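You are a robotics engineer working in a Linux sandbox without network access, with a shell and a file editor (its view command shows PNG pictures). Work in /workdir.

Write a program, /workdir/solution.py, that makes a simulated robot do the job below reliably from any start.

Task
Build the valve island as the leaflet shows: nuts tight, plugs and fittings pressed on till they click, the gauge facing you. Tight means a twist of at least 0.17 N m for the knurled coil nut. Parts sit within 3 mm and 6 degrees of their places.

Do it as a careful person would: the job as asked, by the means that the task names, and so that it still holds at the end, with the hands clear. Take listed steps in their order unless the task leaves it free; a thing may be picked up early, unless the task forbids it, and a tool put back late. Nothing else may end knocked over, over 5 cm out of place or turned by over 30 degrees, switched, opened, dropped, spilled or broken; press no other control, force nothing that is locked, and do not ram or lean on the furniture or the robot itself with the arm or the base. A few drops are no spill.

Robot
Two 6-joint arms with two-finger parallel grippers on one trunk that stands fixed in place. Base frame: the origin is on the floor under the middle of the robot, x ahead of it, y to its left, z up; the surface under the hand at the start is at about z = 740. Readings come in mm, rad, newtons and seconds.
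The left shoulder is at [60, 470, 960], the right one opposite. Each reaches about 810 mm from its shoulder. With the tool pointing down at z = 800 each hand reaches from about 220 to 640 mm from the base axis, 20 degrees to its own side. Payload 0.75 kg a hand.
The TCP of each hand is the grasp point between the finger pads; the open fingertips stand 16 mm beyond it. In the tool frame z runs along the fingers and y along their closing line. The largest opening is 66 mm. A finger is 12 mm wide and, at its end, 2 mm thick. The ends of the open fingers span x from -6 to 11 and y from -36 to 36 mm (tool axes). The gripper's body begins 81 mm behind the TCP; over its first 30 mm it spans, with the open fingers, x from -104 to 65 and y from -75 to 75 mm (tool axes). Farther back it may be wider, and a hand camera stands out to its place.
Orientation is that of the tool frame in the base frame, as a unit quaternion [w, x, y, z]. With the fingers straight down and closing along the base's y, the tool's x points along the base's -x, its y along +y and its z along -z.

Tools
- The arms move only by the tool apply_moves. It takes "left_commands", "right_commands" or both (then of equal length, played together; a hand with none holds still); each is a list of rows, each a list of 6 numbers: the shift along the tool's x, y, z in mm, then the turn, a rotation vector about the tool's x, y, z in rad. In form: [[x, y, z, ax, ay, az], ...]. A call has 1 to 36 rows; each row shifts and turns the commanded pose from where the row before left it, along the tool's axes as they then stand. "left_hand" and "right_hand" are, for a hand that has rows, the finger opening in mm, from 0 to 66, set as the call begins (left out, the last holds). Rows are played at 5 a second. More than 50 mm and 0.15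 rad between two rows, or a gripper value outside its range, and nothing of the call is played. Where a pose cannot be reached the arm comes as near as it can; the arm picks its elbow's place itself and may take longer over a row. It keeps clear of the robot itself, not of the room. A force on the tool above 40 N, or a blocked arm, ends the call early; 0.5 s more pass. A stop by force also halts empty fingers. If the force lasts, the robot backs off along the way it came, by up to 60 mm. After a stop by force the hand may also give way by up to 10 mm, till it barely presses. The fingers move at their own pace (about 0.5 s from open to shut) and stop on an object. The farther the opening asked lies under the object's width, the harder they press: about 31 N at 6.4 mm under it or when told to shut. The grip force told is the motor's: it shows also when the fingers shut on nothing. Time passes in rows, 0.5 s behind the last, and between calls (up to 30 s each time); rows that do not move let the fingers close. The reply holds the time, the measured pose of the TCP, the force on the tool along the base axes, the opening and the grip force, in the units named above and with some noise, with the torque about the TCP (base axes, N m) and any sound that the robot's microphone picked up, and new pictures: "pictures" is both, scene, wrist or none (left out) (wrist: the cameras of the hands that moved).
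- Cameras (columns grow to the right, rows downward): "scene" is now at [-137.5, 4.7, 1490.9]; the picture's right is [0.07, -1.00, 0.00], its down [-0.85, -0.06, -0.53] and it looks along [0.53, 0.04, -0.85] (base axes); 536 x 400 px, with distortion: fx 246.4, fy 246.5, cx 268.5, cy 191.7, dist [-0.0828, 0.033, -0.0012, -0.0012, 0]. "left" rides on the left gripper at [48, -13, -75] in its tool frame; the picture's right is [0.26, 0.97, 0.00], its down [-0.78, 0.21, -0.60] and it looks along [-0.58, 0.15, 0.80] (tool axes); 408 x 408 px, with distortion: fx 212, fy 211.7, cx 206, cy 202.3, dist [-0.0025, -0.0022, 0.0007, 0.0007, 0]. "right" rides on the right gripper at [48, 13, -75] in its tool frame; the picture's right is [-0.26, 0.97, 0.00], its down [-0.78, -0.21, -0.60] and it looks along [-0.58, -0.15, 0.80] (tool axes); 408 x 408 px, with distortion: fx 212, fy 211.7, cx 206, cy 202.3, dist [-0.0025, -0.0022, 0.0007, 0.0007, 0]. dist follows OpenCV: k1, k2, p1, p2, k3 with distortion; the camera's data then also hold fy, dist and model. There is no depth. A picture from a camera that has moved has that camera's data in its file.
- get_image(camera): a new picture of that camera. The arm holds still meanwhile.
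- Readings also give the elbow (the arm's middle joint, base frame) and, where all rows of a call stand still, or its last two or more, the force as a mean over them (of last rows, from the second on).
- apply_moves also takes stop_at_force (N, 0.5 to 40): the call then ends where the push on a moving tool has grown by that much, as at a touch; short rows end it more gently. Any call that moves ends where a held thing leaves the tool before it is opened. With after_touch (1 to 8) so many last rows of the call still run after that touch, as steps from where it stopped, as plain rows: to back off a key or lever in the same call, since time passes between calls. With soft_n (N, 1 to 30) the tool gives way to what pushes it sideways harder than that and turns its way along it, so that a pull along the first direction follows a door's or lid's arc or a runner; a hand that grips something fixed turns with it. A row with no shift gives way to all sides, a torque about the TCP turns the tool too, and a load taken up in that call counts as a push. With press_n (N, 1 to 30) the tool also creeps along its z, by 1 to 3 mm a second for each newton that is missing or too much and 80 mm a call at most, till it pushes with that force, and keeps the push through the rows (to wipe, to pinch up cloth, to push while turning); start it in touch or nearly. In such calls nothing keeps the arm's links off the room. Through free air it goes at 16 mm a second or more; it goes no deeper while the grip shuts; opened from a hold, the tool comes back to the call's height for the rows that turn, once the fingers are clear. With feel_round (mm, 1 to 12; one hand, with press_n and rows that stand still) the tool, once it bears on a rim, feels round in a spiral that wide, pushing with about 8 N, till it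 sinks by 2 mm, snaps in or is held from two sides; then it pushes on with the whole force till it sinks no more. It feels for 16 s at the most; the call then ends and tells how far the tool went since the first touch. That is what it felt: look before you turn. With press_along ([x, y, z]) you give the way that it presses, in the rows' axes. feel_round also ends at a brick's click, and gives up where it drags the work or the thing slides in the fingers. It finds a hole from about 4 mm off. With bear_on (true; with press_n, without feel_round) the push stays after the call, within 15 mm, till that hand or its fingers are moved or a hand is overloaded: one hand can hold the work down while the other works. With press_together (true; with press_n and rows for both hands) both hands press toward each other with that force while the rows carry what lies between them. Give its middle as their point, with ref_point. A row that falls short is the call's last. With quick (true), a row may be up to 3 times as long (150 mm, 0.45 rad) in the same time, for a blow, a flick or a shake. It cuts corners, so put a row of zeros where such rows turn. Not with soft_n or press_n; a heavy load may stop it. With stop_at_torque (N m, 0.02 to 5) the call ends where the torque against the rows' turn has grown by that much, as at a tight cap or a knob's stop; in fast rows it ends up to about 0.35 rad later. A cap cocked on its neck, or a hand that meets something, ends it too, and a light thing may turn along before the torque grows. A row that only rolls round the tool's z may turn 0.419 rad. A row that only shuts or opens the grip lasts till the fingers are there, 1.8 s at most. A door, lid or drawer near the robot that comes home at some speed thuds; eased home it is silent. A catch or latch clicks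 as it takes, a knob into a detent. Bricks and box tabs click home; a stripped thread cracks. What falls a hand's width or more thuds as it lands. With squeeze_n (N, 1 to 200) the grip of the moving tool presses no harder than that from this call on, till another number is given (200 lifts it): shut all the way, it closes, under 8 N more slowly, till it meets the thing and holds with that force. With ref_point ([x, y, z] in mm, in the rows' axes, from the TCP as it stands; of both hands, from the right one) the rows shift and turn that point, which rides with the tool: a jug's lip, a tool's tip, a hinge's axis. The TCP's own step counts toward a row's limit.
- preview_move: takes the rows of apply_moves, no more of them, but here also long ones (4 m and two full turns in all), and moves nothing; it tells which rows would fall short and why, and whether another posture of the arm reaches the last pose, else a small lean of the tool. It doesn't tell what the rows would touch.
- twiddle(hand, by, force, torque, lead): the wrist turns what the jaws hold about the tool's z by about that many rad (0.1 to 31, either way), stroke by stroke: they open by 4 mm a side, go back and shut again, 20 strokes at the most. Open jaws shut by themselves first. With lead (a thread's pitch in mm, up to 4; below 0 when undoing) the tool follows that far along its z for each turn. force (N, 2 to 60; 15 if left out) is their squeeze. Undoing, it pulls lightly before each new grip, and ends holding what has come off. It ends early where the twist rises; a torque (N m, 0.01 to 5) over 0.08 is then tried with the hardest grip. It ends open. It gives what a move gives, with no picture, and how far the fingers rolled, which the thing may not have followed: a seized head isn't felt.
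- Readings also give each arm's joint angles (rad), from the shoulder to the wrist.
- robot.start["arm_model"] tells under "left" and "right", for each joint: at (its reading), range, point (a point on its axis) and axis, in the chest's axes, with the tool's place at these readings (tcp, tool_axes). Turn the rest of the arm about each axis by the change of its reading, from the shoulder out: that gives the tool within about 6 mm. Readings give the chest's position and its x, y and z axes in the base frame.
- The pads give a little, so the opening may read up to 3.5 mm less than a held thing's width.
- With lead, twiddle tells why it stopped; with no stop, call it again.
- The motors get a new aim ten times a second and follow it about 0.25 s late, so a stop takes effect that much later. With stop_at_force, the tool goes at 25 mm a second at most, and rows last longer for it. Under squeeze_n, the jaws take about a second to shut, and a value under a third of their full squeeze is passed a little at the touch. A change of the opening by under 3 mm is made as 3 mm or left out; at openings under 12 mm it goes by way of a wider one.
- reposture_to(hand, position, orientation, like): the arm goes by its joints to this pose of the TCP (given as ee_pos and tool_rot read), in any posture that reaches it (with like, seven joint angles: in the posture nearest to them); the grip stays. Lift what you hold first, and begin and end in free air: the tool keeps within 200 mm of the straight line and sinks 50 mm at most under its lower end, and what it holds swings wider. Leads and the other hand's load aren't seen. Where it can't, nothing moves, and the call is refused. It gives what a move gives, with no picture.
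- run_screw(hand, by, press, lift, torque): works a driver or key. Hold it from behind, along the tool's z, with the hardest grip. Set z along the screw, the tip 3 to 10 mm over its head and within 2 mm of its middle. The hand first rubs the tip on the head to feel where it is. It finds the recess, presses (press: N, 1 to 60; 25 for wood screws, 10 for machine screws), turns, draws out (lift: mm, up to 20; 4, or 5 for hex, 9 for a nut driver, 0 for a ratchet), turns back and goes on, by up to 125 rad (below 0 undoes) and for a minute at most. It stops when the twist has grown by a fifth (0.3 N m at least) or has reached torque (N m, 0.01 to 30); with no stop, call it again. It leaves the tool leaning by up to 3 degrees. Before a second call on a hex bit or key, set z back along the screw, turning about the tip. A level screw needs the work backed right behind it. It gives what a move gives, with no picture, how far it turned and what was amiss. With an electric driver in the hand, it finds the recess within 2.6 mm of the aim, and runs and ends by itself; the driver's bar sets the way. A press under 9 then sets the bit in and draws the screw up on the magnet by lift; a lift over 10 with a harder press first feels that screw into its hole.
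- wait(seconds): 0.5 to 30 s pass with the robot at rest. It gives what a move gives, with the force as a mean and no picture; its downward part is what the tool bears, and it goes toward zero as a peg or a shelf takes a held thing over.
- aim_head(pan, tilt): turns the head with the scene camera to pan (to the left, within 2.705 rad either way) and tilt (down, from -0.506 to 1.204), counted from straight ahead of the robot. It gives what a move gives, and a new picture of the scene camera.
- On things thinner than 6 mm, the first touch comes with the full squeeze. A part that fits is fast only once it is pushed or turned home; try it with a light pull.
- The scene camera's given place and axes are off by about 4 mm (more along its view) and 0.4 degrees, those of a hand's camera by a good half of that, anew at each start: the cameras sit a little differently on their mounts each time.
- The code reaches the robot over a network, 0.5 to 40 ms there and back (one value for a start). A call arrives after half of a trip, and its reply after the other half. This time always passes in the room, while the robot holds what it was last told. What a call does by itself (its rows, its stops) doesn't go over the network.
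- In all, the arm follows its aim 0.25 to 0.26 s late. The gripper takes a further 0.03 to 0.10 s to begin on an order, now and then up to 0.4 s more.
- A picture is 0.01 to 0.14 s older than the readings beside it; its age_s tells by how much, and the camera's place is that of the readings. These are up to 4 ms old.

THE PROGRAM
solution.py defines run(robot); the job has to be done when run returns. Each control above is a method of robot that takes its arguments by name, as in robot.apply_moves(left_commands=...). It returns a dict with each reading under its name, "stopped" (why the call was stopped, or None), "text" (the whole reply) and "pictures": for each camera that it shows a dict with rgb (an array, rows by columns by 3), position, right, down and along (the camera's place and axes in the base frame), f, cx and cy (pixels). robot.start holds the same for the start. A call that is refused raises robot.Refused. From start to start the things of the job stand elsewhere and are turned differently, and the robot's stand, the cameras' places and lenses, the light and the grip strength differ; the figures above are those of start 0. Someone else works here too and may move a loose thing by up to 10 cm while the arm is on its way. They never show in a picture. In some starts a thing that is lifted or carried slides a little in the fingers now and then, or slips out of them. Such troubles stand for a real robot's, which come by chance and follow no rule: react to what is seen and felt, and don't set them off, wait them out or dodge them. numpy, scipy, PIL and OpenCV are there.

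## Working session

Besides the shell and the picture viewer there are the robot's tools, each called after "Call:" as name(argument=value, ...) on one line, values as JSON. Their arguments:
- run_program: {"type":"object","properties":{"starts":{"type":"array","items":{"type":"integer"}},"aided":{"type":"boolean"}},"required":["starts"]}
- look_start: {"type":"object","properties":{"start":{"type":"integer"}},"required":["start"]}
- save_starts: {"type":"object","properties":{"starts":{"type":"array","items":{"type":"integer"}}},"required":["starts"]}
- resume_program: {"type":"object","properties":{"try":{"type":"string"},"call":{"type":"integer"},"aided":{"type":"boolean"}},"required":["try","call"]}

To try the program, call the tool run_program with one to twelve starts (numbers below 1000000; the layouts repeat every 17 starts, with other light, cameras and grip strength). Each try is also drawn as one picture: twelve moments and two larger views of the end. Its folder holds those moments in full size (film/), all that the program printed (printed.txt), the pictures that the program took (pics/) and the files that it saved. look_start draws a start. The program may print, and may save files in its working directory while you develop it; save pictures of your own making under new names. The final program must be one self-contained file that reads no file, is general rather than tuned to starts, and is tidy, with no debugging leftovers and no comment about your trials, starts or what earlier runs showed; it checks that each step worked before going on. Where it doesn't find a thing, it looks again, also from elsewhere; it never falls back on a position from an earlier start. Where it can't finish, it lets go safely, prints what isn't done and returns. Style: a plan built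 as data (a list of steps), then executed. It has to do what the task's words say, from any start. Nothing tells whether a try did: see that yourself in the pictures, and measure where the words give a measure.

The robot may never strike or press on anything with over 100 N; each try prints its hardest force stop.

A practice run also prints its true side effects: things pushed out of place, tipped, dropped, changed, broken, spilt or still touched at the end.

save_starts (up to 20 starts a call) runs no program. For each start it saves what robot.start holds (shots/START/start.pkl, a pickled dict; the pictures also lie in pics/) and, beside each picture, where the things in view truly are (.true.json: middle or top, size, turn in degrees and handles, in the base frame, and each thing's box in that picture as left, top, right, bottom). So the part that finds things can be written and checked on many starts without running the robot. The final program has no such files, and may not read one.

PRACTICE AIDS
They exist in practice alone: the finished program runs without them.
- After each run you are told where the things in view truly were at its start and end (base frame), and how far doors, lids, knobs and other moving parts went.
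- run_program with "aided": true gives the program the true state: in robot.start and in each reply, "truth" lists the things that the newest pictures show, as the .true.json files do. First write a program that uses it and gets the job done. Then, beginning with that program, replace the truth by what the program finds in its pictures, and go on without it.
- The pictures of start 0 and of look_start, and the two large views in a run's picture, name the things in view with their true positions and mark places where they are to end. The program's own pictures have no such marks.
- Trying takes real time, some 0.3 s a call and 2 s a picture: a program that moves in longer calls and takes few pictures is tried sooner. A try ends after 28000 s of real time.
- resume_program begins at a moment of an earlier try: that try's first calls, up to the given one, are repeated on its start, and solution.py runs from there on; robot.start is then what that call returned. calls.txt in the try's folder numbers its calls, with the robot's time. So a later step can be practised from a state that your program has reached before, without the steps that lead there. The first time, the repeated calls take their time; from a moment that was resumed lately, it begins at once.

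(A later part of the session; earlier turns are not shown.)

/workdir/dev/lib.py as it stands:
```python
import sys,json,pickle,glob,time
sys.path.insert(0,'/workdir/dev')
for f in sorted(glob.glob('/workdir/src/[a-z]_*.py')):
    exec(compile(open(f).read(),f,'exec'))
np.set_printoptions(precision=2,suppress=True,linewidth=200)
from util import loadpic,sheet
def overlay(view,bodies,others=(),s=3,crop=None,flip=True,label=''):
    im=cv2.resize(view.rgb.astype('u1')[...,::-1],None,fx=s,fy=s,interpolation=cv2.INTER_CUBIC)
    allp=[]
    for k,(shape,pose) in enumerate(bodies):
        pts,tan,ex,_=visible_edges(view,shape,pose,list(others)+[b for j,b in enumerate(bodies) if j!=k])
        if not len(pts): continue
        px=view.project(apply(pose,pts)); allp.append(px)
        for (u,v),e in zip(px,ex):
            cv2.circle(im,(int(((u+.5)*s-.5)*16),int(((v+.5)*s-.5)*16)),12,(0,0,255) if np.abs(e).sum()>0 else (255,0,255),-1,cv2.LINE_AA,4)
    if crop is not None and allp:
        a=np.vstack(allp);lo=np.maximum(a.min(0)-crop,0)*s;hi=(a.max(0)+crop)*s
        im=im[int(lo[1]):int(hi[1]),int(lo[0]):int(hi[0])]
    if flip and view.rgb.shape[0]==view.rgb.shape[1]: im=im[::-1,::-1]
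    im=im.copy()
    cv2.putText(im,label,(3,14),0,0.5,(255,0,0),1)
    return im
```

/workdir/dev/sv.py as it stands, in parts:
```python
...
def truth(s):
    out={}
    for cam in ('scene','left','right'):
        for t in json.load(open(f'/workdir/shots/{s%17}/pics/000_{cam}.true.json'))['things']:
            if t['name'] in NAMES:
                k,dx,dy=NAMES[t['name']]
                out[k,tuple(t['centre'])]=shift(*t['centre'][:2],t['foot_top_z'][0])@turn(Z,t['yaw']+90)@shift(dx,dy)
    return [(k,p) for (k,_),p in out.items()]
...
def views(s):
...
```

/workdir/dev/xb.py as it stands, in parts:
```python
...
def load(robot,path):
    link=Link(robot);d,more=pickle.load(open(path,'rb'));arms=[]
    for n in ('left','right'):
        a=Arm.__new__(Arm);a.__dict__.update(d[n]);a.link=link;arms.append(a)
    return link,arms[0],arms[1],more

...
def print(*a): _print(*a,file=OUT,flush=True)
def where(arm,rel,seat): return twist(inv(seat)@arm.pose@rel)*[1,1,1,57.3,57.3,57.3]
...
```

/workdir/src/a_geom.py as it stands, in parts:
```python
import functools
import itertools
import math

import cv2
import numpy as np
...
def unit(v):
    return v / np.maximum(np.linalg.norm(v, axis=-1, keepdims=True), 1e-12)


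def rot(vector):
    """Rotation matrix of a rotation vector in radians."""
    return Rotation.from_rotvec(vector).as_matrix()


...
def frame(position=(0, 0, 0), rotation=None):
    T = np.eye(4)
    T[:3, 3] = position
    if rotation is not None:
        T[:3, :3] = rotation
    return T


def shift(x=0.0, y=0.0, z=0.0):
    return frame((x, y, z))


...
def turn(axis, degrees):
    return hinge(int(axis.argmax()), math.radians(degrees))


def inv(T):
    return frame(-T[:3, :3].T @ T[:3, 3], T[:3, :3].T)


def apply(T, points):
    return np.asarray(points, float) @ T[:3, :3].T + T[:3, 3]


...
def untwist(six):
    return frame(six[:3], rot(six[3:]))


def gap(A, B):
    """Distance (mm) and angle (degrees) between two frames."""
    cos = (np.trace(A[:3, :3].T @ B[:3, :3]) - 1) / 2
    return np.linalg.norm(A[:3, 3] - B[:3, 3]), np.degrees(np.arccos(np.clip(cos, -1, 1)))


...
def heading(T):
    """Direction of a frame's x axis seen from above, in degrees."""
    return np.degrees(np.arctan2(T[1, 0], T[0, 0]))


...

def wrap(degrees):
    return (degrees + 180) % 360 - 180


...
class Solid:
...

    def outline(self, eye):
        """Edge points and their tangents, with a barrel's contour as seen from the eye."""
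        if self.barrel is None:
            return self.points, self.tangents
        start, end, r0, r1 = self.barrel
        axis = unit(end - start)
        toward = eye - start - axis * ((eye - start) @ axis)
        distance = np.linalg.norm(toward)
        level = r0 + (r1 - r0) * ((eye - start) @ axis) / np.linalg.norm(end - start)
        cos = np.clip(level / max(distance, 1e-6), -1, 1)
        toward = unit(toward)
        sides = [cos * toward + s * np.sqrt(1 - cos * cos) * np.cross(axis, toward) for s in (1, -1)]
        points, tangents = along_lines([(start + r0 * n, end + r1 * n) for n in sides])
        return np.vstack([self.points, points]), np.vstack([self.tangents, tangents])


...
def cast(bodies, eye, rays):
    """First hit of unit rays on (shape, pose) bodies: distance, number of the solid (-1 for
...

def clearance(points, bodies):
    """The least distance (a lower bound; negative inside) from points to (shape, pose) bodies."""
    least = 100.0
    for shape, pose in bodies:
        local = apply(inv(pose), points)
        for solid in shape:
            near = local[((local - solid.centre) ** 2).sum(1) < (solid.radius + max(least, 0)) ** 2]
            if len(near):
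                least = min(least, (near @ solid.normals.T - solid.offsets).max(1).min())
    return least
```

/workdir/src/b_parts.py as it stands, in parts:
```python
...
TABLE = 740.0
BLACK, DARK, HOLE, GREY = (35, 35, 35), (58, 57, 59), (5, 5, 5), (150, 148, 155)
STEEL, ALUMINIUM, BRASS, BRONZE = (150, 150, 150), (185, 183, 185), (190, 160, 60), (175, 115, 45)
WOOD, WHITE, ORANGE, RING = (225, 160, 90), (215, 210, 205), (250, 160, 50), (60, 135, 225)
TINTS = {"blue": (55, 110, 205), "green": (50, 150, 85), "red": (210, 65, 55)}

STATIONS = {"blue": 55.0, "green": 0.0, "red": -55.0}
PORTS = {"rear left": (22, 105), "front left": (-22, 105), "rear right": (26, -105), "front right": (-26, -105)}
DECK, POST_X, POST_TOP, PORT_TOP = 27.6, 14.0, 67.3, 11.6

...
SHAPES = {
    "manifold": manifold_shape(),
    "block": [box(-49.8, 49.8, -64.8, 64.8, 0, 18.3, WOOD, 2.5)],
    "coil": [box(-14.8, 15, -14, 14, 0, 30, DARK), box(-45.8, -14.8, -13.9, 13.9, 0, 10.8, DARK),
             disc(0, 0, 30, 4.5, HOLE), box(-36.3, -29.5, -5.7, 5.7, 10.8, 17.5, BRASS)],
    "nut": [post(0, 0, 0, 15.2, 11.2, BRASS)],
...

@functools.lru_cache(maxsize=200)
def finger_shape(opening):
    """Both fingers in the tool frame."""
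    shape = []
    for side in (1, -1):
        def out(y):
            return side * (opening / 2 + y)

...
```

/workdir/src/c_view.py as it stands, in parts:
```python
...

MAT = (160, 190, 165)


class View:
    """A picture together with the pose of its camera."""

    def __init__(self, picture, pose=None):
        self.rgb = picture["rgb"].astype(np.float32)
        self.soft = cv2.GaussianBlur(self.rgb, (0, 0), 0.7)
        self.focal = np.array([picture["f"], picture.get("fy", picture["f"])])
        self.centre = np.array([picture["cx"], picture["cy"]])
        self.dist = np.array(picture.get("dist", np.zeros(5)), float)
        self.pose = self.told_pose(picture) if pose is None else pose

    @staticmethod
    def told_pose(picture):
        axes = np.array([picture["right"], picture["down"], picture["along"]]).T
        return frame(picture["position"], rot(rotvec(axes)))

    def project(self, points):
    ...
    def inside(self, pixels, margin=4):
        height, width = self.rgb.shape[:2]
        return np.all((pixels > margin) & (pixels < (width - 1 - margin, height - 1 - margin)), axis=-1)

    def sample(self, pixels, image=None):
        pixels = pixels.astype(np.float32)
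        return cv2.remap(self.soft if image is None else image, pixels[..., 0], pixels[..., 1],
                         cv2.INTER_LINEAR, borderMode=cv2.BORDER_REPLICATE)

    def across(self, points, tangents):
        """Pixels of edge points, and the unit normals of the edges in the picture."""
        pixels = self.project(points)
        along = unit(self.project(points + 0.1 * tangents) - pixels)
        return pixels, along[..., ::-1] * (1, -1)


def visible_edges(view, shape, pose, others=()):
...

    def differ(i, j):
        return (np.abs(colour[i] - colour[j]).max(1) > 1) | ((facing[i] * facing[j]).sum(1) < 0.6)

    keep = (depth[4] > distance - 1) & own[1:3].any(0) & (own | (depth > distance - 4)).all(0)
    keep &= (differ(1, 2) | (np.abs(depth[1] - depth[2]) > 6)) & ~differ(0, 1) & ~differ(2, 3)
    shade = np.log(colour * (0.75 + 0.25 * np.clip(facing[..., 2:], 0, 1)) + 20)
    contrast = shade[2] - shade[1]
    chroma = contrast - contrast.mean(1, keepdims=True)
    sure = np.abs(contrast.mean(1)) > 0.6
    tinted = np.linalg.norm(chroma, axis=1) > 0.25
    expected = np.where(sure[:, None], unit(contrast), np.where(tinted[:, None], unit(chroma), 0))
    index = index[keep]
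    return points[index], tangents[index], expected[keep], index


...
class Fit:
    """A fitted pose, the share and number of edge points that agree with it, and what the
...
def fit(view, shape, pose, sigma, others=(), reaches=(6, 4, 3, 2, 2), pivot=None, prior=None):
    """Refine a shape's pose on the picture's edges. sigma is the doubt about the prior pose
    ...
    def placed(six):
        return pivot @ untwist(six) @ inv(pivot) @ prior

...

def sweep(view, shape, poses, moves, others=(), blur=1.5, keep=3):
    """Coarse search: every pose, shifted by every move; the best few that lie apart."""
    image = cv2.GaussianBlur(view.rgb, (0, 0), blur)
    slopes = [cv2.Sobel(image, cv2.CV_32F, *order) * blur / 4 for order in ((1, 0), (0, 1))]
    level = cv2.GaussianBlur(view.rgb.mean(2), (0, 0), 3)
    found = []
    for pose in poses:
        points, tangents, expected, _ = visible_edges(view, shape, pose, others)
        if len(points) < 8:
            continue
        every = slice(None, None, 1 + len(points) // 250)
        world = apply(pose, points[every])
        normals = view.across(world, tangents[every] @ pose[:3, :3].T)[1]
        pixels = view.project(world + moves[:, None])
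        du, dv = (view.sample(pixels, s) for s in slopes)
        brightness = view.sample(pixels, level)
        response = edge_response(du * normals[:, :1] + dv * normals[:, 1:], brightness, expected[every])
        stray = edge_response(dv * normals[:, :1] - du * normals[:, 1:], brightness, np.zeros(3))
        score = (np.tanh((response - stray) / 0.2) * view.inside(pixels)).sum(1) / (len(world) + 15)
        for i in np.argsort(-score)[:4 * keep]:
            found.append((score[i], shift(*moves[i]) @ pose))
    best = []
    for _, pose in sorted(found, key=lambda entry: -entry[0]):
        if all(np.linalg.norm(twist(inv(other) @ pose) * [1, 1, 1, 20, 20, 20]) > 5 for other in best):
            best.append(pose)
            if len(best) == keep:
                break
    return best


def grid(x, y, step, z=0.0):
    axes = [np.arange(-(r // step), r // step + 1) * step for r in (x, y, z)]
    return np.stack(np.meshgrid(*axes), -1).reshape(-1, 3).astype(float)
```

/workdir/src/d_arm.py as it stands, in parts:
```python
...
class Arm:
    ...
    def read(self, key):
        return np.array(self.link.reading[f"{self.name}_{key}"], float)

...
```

```bash
cd /workdir && python - <<'E'
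s=open('src/a_geom.py').read()
s=s.replace("import functools\n","import copy\nimport functools\n",1)
s=s.replace("import math\n","import math\nfrom collections import namedtuple\n",1)
s=s.replace('''    def outline(self, eye):''','''    def moved(self, T):
        twin, R = copy.copy(self), T[:3, :3]
        twin.centre, twin.corners, twin.points = (apply(T, p) for p in (self.centre, self.corners, self.points))
        twin.normals, twin.tangents = self.normals @ R.T, self.tangents @ R.T
        twin.offsets = self.offsets + twin.normals @ T[:3, 3]
        twin.barrel = self.barrel and (*apply(T, self.barrel[:2]), *self.barrel[2:])
        return twin

    def outline(self, eye):''')
a=s.index('def clearance(')
s=s[:a].rstrip()+'\n'
s=s.replace('''def wrap(degrees):
    return (degrees + 180) % 360 - 180
''','''def about(pivot, motion, T):
    """A frame after a motion that is given along the axes of a pivot."""
    return pivot @ motion @ inv(pivot) @ T


def ease(share):
    return (1 - np.cos(np.pi * np.clip(share, 0, 1))) / 2
''')
open('src/a_geom.py','w').write(s)

s=open('src/b_parts.py').read()
s=s.replace('''BLACK, DARK, HOLE, GREY = (35, 35, 35), (58, 57, 59), (5, 5, 5), (150, 148, 155)
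STEEL, ALUMINIUM, BRASS, BRONZE = (150, 150, 150), (185, 183, 185), (190, 160, 60), (175, 115, 45)
WOOD, WHITE, ORANGE, RING = (225, 160, 90), (215, 210, 205), (250, 160, 50), (60, 135, 225)
TINTS = {"blue": (55, 110, 205), "green": (50, 150, 85), "red": (210, 65, 55)}
''','''BLACK, DARK, HOLE, GREY = (42, 42, 42), (62, 62, 63), (5, 5, 5), (162, 162, 165)
STEEL, ALUMINIUM, BRASS, BRONZE = (150, 150, 150), (185, 184, 183), (182, 155, 84), (160, 103, 48)
WOOD, WHITE, ORANGE, RING = (220, 155, 92), (220, 218, 215), (250, 160, 70), (70, 135, 215)
MAT = (160, 180, 167)
TINTS = {"blue": (80, 122, 195), "green": (88, 160, 112), "red": (213, 93, 85)}
''')
s=s.replace('DECK, POST_X,','BLOCK_HOLES = [(x, y, 7) for x in (-28, 28) for y in (-35, 35)]\nDECK, POST_X,')
s=s.replace('''

@functools.lru_cache(maxsize=200)
def finger_shape''','''
# How a part is handled. rests: the directions of its own that can point up when it lies loose.
# grips: (point, closing axis, width, drawback). mouth: how far above its seat it starts to engage.
# joint: how it goes home. round: whether its turn about z makes no difference.
Kind = namedtuple("Kind", "rests grips mouth joint round")
ANY_FACE = (Z, -X, X, Y, -Y, -Z)
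KINDS = {
    "coil": Kind((Z, -X, Y, -Y, -Z), [((-1, 0, 18), Y, 27.6, 0), ((-6, 0, 23), Y, 27.6, 0.6), ((0, 0, 15), Z, 30, 0)],
                 POST_TOP - VALVE_TOP, "slide", False),
    "nut": Kind((Z, X, -Z), [((0, 0, 8.5), Y, 22.6, 0)], POST_TOP - COIL_TOP, "thread", True),
    "plug": Kind((Z, -X, Y, -Y, -Z), [((0, 0, 17), Y, 21.2, 0), ((0, 0, 14), Z, 28, 0)], 6.5, "snap", False),
    "silencer": Kind((X, -Z), [((0, 0, 31), Y, 14.4, 0)], 11, "snap", True),
    "elbow": Kind((X, -X), [((0, -7, 28), Y, 27.8, 0)], 11, "snap", False),
    "gauge": Kind((-X, X), [((0, 0, 42), Y, 39.5, 0)], 11, "snap", False),
}
KINDS.update({colour + " valve": Kind(
    ANY_FACE, [((-5, 0, 17), Y, 27.8, 0), ((-5, 0, 21), Y, 27.8, 0.6), ((-15, 0, 19), Y, 27.8, 1.2),
               ((-30, 0, 20), Y, 27.8, 5), ((9, 0, 20), Y, 27.8, 4), ((-14, 0, 13), Z, 26, 0)],
    POST_TOP, "slide", False) for colour in TINTS})
FITTINGS = ("silencer", "elbow", "gauge")


@functools.lru_cache(maxsize=None)
def corners_of(kind):
    return np.vstack([solid.corners for solid in SHAPES[kind]])


def middle_of(kind):
    return (corners_of(kind).min(0) + corners_of(kind).max(0)) / 2


def resting(kind, up):
    """The pose of a thing that lies over the origin, with the given direction of its own pointing up."""
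    tipped = frame(rotation=rot(np.cross(up, Z) * np.pi / 2 if up[2] > -1 else Y * np.pi))
    x, y, _ = apply(tipped, middle_of(kind))
    return shift(-x, -y, -apply(tipped, corners_of(kind))[:, 2].min()) @ tipped


@functools.lru_cache(maxsize=200)
def finger_shape''')
s=s.replace("DECK, POST_X, POST_TOP, PORT_TOP = 27.6, 14.0, 67.3, 11.6","DECK, POST_X, TAB_X = 27.6, 14.0, -19.0\nPORT_TOP, VALVE_TOP, LEDGE_TOP, COIL_TOP, POST_TOP = 11.6, 26.0, 37.2, 56.0, 67.3")
open('src/b_parts.py','w').write(s)

s=open('src/c_view.py').read()
s=s.replace("MAT = (160, 190, 165)\n\n\n","")
s=s.replace('''    def across(self, points, tangents):''','''    def onto(self, pixels, height):
        """Where the pixels' rays meet a level plane."""
        rays, eye = self.rays(pixels), self.pose[:3, 3]
        return eye + rays * (height - eye[2]) / np.minimum(rays[:, 2:], -1e-3)

    def lattice(self, step):
        height, width = self.rgb.shape[:2]
        return np.stack(np.meshgrid(np.arange(0.0, width, step), np.arange(0.0, height, step)), -1)

    def covered(self, bodies):
        """Mask of the pixels on or next to the bodies."""
        pixels = self.lattice(3)
        hit = cast(bodies, self.pose[:3, 3], self.rays(pixels))[1].reshape(pixels.shape[:2]) >= 0
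        mask = np.kron(hit, np.ones((3, 3), np.uint8))[:self.rgb.shape[0], :self.rgb.shape[1]]
        return cv2.dilate(mask, np.ones((7, 7)), anchor=(2, 2)) > 0

    def balance(self, shown):
        """Take the light's colour and the exposure out of the picture, given pixels that are mostly mat."""
        levels = np.log(cv2.GaussianBlur(self.rgb, (0, 0), 1.0) + 10)
        samples = self.sample(shown[None], levels)[0]
        mat = np.median(samples, 0)
        for width in (0.08, 0.04):
            alike = (np.linalg.norm(chroma(samples - mat), axis=1) < width) & ((samples - mat).mean(1) > -0.5)
            mat = np.median(samples[alike], 0) if alike.any() else mat
        self.tones = (levels - mat + tone(MAT)).astype(np.float32)

    def across(self, points, tangents):''')
s=s.replace('''class View:''','''def tone(colour):
    return np.log(np.asarray(colour) + 10.0)


def chroma(tones):
    return tones - tones.mean(-1, keepdims=True)


def resembles(tones, colour):
    """Whether balanced tones could show a surface of this colour, lit or in shade, and not the mat."""
    off = tones - tone(colour)
    apart = np.linalg.norm(chroma(tone(colour) - tone(MAT)), axis=-1)
    return ((np.linalg.norm(chroma(off), axis=-1) < np.clip(0.6 * apart, 0.04, 0.3))
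            & (np.abs(off.mean(-1) + 0.15) < 0.7))


class View:''',1)
s=s.replace("        self.pose = self.told_pose(picture) if pose is None else pose\n","        self.pose = self.told_pose(picture) if pose is None else pose\n        self.tones = None\n")
s=s.replace('''    chroma = contrast - contrast.mean(1, keepdims=True)
''','').replace("np.linalg.norm(chroma, axis=1) > 0.25","np.linalg.norm(chroma(contrast), axis=1) > 0.25").replace("unit(chroma), 0))","unit(chroma(contrast)), 0))")
s=s.replace("        return pivot @ untwist(six) @ inv(pivot) @ prior","        return about(pivot, untwist(six), prior)")
s=s.replace('''def sweep(view''','''def likeness(view, shape, pose, others=()):
    """The share of the shape's visible surface that has the right colour, and the share that is visible."""
    corners = view.project(apply(pose, np.vstack([solid.corners for solid in shape])))
    pixels = np.stack(np.meshgrid(*np.linspace(corners.min(0), corners.max(0), 24).T), -1).reshape(-1, 2)
    rays, eye = view.rays(pixels), view.pose[:3, 3]
    depth, struck, _ = cast([(shape, pose)], eye, rays)
    shown = (struck >= 0) & view.inside(pixels, 1) & (depth < cast(others, eye, rays)[0] + 1)
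    if not shown.any():
        return 0.0, 0.0
    colours = np.array([solid.colour for solid in shape])[struck[shown]]
    return resembles(view.sample(pixels[None, shown], view.tones)[0], colours).mean(), shown.sum() / (struck >= 0).sum()


def sweep(view''')
open('src/c_view.py','w').write(s)
E
cat > src/e_bench.py <<'E'


# ---------------------------------------------------------------- what stands where

class Thing:
    def __init__(self, kind, pose):
        self.kind, self.shape, self.pose = kind, SHAPES[kind], pose

    @property
    def body(self):
        return self.shape, self.pose

    @property
    def middle(self):
        return apply(self.pose, middle_of(self.kind))


def disk(radius):
    return cv2.getStructuringElement(cv2.MORPH_ELLIPSE, (2 * radius + 1,) * 2)


class Bench:
    """The island as far as it is built, the loose things, and the parts of the table seen to be bare."""

    CORNER, CELLS = np.array([100, -650]), (800, 1300)  # a map of the table in millimetres
    STRANGER = 45  # the height allowed for whatever is not known

    def __init__(self, pose):
        self.pose, self.island = pose, list(SHAPES["manifold"])
        self.things, self.missing = [], []
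        self.bare = np.zeros(self.CELLS, np.uint8)
        self.claim((self.island, pose))

    @classmethod
    def discover(cls, view):
        """The bench, from a picture of the head's camera that shows the manifold; else None."""
        shape, level = SHAPES["manifold"], shift(560, 0, TABLE + DECK)
        starts = sweep(view, shape, [level @ turn(Z, a) for a in range(-30, 31, 6)], grid(160, 240, 6), blur=1.2, keep=6)
        best = max((fit(view, shape, pose, (10, 10, 0.1, 0.05, 0.05, 5), reaches=(3, 2, 2, 2)) for pose in starts),
                   key=lambda seen: seen.count, default=Fit(level))
        note("manifold", best.share, best.count, best.pose[:3, 3], heading(best.pose))
        return cls(best.pose) if best.share > 0.5 else None

    def bodies(self, but=None):
        return [(self.island, self.pose)] + [thing.body for thing in self.things if thing is not but]

    def lose(self, thing):
        if thing in self.things:
            self.things.remove(thing)
            self.missing.append(thing.kind)

    def build_in(self, thing, place):
        self.things.remove(thing)
        self.island += [solid.moved(place) for solid in thing.shape]

    def within_work(self, points):
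        local = apply(inv(self.pose), points)
        return (np.abs(local[..., 0] + 80) < 280) & (np.abs(local[..., 1]) < 450)

    # -- the map

    def outlines(self, bodies):
        """The top height and the outline on the map of each solid, the lowest first."""
        pieces = [apply(pose, solid.corners) for shape, pose in bodies for solid in shape]
        return [(p[:, 2].max() - TABLE, cv2.convexHull(np.int32((p[:, :2] - self.CORNER).round()[:, ::-1])))
                for p in sorted(pieces, key=lambda p: p[:, 2].max())]

    def claim(self, body):
        """The table under and around a known thing holds no stranger."""
        for _, outline in self.outlines([body]):
            cv2.fillConvexPoly(self.bare, outline, 1)
            cv2.polylines(self.bare, [outline], True, 1, 36)

    def heights(self, but=None):
        """How high things stand on each cell. What is unknown behind the island may be a tall stand."""
        unknown = cv2.distanceTransform(1 - cv2.morphologyEx(self.bare, cv2.MORPH_CLOSE, disk(7)), cv2.DIST_L2, 3)
        behind = np.arange(self.CELLS[0])[:, None] + self.CORNER[0] > self.pose[0, 3] + 50
        heights = np.where(unknown > 0, self.STRANGER + 1.5 * unknown * behind, -50).astype(np.float32)
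        for height, outline in self.outlines(self.bodies(but)):
            cv2.fillConvexPoly(heights, outline, float(height))
        return heights

    # -- looking

    def balance(self, view, hiding):
        pixels = view.lattice(6).reshape(-1, 2)
        table = self.within_work(view.onto(pixels, TABLE))
        table &= cast(self.bodies() + hiding, view.pose[:3, 3], view.rays(pixels))[1] < 0
        view.balance(pixels[table] if table.sum() > 30 else pixels)

    def note_bare(self, view, hiding):
        off = view.tones - tone(MAT)
        plain = (np.linalg.norm(chroma(off), axis=-1) < 0.045) & (np.abs(off.mean(-1) + 0.1) < 0.45)
        plain = cv2.erode(cv2.medianBlur(np.uint8(plain & ~view.covered(hiding)), 5), disk(1))
        cells = np.stack(np.mgrid[1:self.CELLS[0]:4, 1:self.CELLS[1]:4], -1) + self.CORNER
        pixels = view.project(np.dstack([cells, np.full(cells.shape[:2], TABLE)]))
        self.bare |= np.kron(view.sample(pixels, plain) & view.inside(pixels), np.ones((4, 4), np.uint8))

    def blotches(self, view, kind, known):
        """Points above the table where the picture shows a patch of the kind's colour and about its size."""
        mask = np.uint8(resembles(view.tones, SHAPES[kind][0].colour) & ~known)
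        mask = cv2.morphologyEx(cv2.morphologyEx(mask, cv2.MORPH_CLOSE, disk(1)), cv2.MORPH_OPEN, np.ones((2, 2)))
        count, _, stats, centres = cv2.connectedComponentsWithStats(mask)
        if count < 2:
            return []
        points = view.onto(centres[1:], TABLE + 15)
        depth = (points - view.pose[:3, 3]) @ view.pose[:3, 2]
        size = stats[1:, 4] * (depth / view.focal[0]) ** 2 / np.sort(np.ptp(corners_of(kind), axis=0))[1:].prod()
        good = np.flatnonzero((size > 0.2) & (size < 3.5) & self.within_work(points))
        return list(points[good[np.argsort(np.abs(np.log(size[good])))]])

    @staticmethod
    def match(view, kind, poses, moves, others):
        """The best fit of a kind at or near any of the poses, and its merit from 0 to 1."""
        shape, best, merit = SHAPES[kind], None, 0.0
        for pose in sweep(view, shape, poses, moves, others, keep=min(2 + len(poses) // 8, 8)):
            seen = fit(view, shape, pose, (4, 4, 1.2, 0.7, 0.7, 8), others, (5, 3, 2, 2),
                       pivot=frame(apply(pose, middle_of(kind))))
            alike, shown = likeness(view, shape, seen.pose, others)
            rating = seen.share * min(alike + 0.25, 1) * min(shown + 0.35, 1) * min(seen.count / 25, 1)
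            if best is None or rating * seen.count ** 0.3 > merit * best.count ** 0.3:
                best, merit = seen, rating
        return best, merit

    def guesses(self, view, kind, known, tumbled):
        """Groups of poses at which a thing of this kind may stand, each with the shifts to try."""
        shifts = grid(15, 15, 1.5)
        if kind in FITTINGS:
            for block in (thing for thing in self.things if thing.kind == "block"):
                for hole in BLOCK_HOLES:
                    spins = [0] if KINDS[kind].round else range(0, 360, 90)
                    yield [block.pose @ shift(*hole) @ turn(Z, a) for a in spins], grid(3, 3, 1.5)
        if kind in FITTINGS and not tumbled:
            return
        for x, y, _ in self.blotches(view, kind, known)[:5]:
            if kind == "block":
                yield [shift(x, y, TABLE) @ turn(Z, a) for a in range(-90, 90, 6)], grid(30, 30, 2)
                continue
            rests = KINDS[kind].rests if tumbled else [Z]
            yield [shift(x, y, TABLE) @ turn(Z, a) @ resting(kind, up) for up in rests
                   for a in ([0] if KINDS[kind].round and up[2] else range(0, 360, 12))], shifts

    def search(self, sights, tumbled=False):
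        """Look for what is missing in (view, hiding bodies) sights; the surest finds are taken first."""
        for view, hiding in sights:
            self.balance(view, hiding)
            self.note_bare(view, hiding)
        for bar in (0.8, 0.6):
            for view, hiding in sights:
                known = view.covered(self.bodies() + hiding) if self.missing else None
                for kind in sorted(set(self.missing), key=lambda name: (name != "block", name)):
                    for poses, moves in self.guesses(view, kind, known, tumbled):
                        if kind not in self.missing:
                            break
                        self.consider(view, kind, poses, moves, hiding, bar)

    def consider(self, view, kind, poses, moves, hiding, bar):
        seen, merit = self.match(view, kind, poses, moves, self.bodies() + hiding)
        note("  try", kind, round(merit, 2), seen and (round(seen.share, 2), seen.count, seen.pose[:3, 3], round(heading(seen.pose))))
        if merit < bar:
            return
        thing = Thing(kind, seen.pose)
        if all(np.linalg.norm(other.middle - thing.middle) > 16 for other in self.things):
            self.things.append(thing)
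            self.missing.remove(kind)
            self.claim(thing.body)
E
cat > tmp/t.py <<'E'
exec(open('/workdir/dev/sv.py').read())
LOUD=len(sys.argv)>1
def note(*a):
    if LOUD: print(*a)
V=pickle.load(open('tmp/views.pkl','rb'))
for s in ([int(a) for a in sys.argv[1:]] or range(9)):
    t0=time.time();b=Bench.discover(View(V[s][0]));t1=time.time()
    print(s,b and (b.pose[:3,3],round(heading(b.pose),1)),round(t1-t0,1))
    b=Bench(M);b.missing=['block','elbow','gauge']+['silencer']*2+['coil','nut','plug']*3+[c+' valve' for c in TINTS]
    S=[(View(p,pose),[(finger_shape(op),tool)]) for p,pose,op,tool in V[s][1]]
    b.search([S[i] for i in (3,8,4,9,2,7,0,5)])
    tr=truth(s);out=[]
    for t in b.things:
        c=[p for k,p in tr if k==t.kind]
        if not c: continue
        p=min(c,key=lambda p:gap(p,t.pose)[0]);d,a=gap(p,t.pose)
        if t.kind in('nut','silencer'): a=0
        if d>2.5 or a>4: out.append((t.kind,round(d,1),round(a)))
    print('   missing',b.missing,'off',out,round(time.time()-t1,1))
    H=b.heights();cv2.imwrite(f'tmp/h{s}.png',np.clip((H[::-2,::-2]+50)*1.7,0,255).astype('u1'))
E
python tmp/t.py
```

```text
0 (array([580.  , -51.53, 767.61]), np.float64(0.4)) 6.7
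   missing ['elbow'] off [] 36.7
1 (array([574.69, -50.43, 767.6 ]), np.float64(-0.1)) 7.1
   missing ['elbow'] off [('green valve', np.float64(27.4), 179)] 41.6
2 (array([572.93, -53.5 , 767.59]), np.float64(-0.2)) 5.9
   missing ['elbow', 'gauge', 'coil'] off [] 40.6
3 (array([577.12, -42.31, 767.6 ]), np.float64(0.3)) 5.3
   missing ['elbow', 'gauge'] off [] 18.8
4 (array([574.91, -50.11, 767.61]), np.float64(-0.0)) 6.4
   missing ['elbow', 'gauge'] off [] 25.5
5 (array([580.68, -46.32, 767.6 ]), np.float64(0.5)) 6.3
   missing ['elbow', 'gauge'] off [] 33.9
6 (array([577.87, -50.86, 767.61]), np.float64(0.4)) 4.2
   missing ['elbow', 'gauge'] off [] 27.5
7 (array([567.68, -47.35, 767.6 ]), np.float64(0.1)) 6.5
   missing ['elbow'] off [] 30.2
8 (array([575.65, -46.95, 767.6 ]), np.float64(-0.5)) 8.1
   missing ['elbow', 'coil'] off [] 53.3
```

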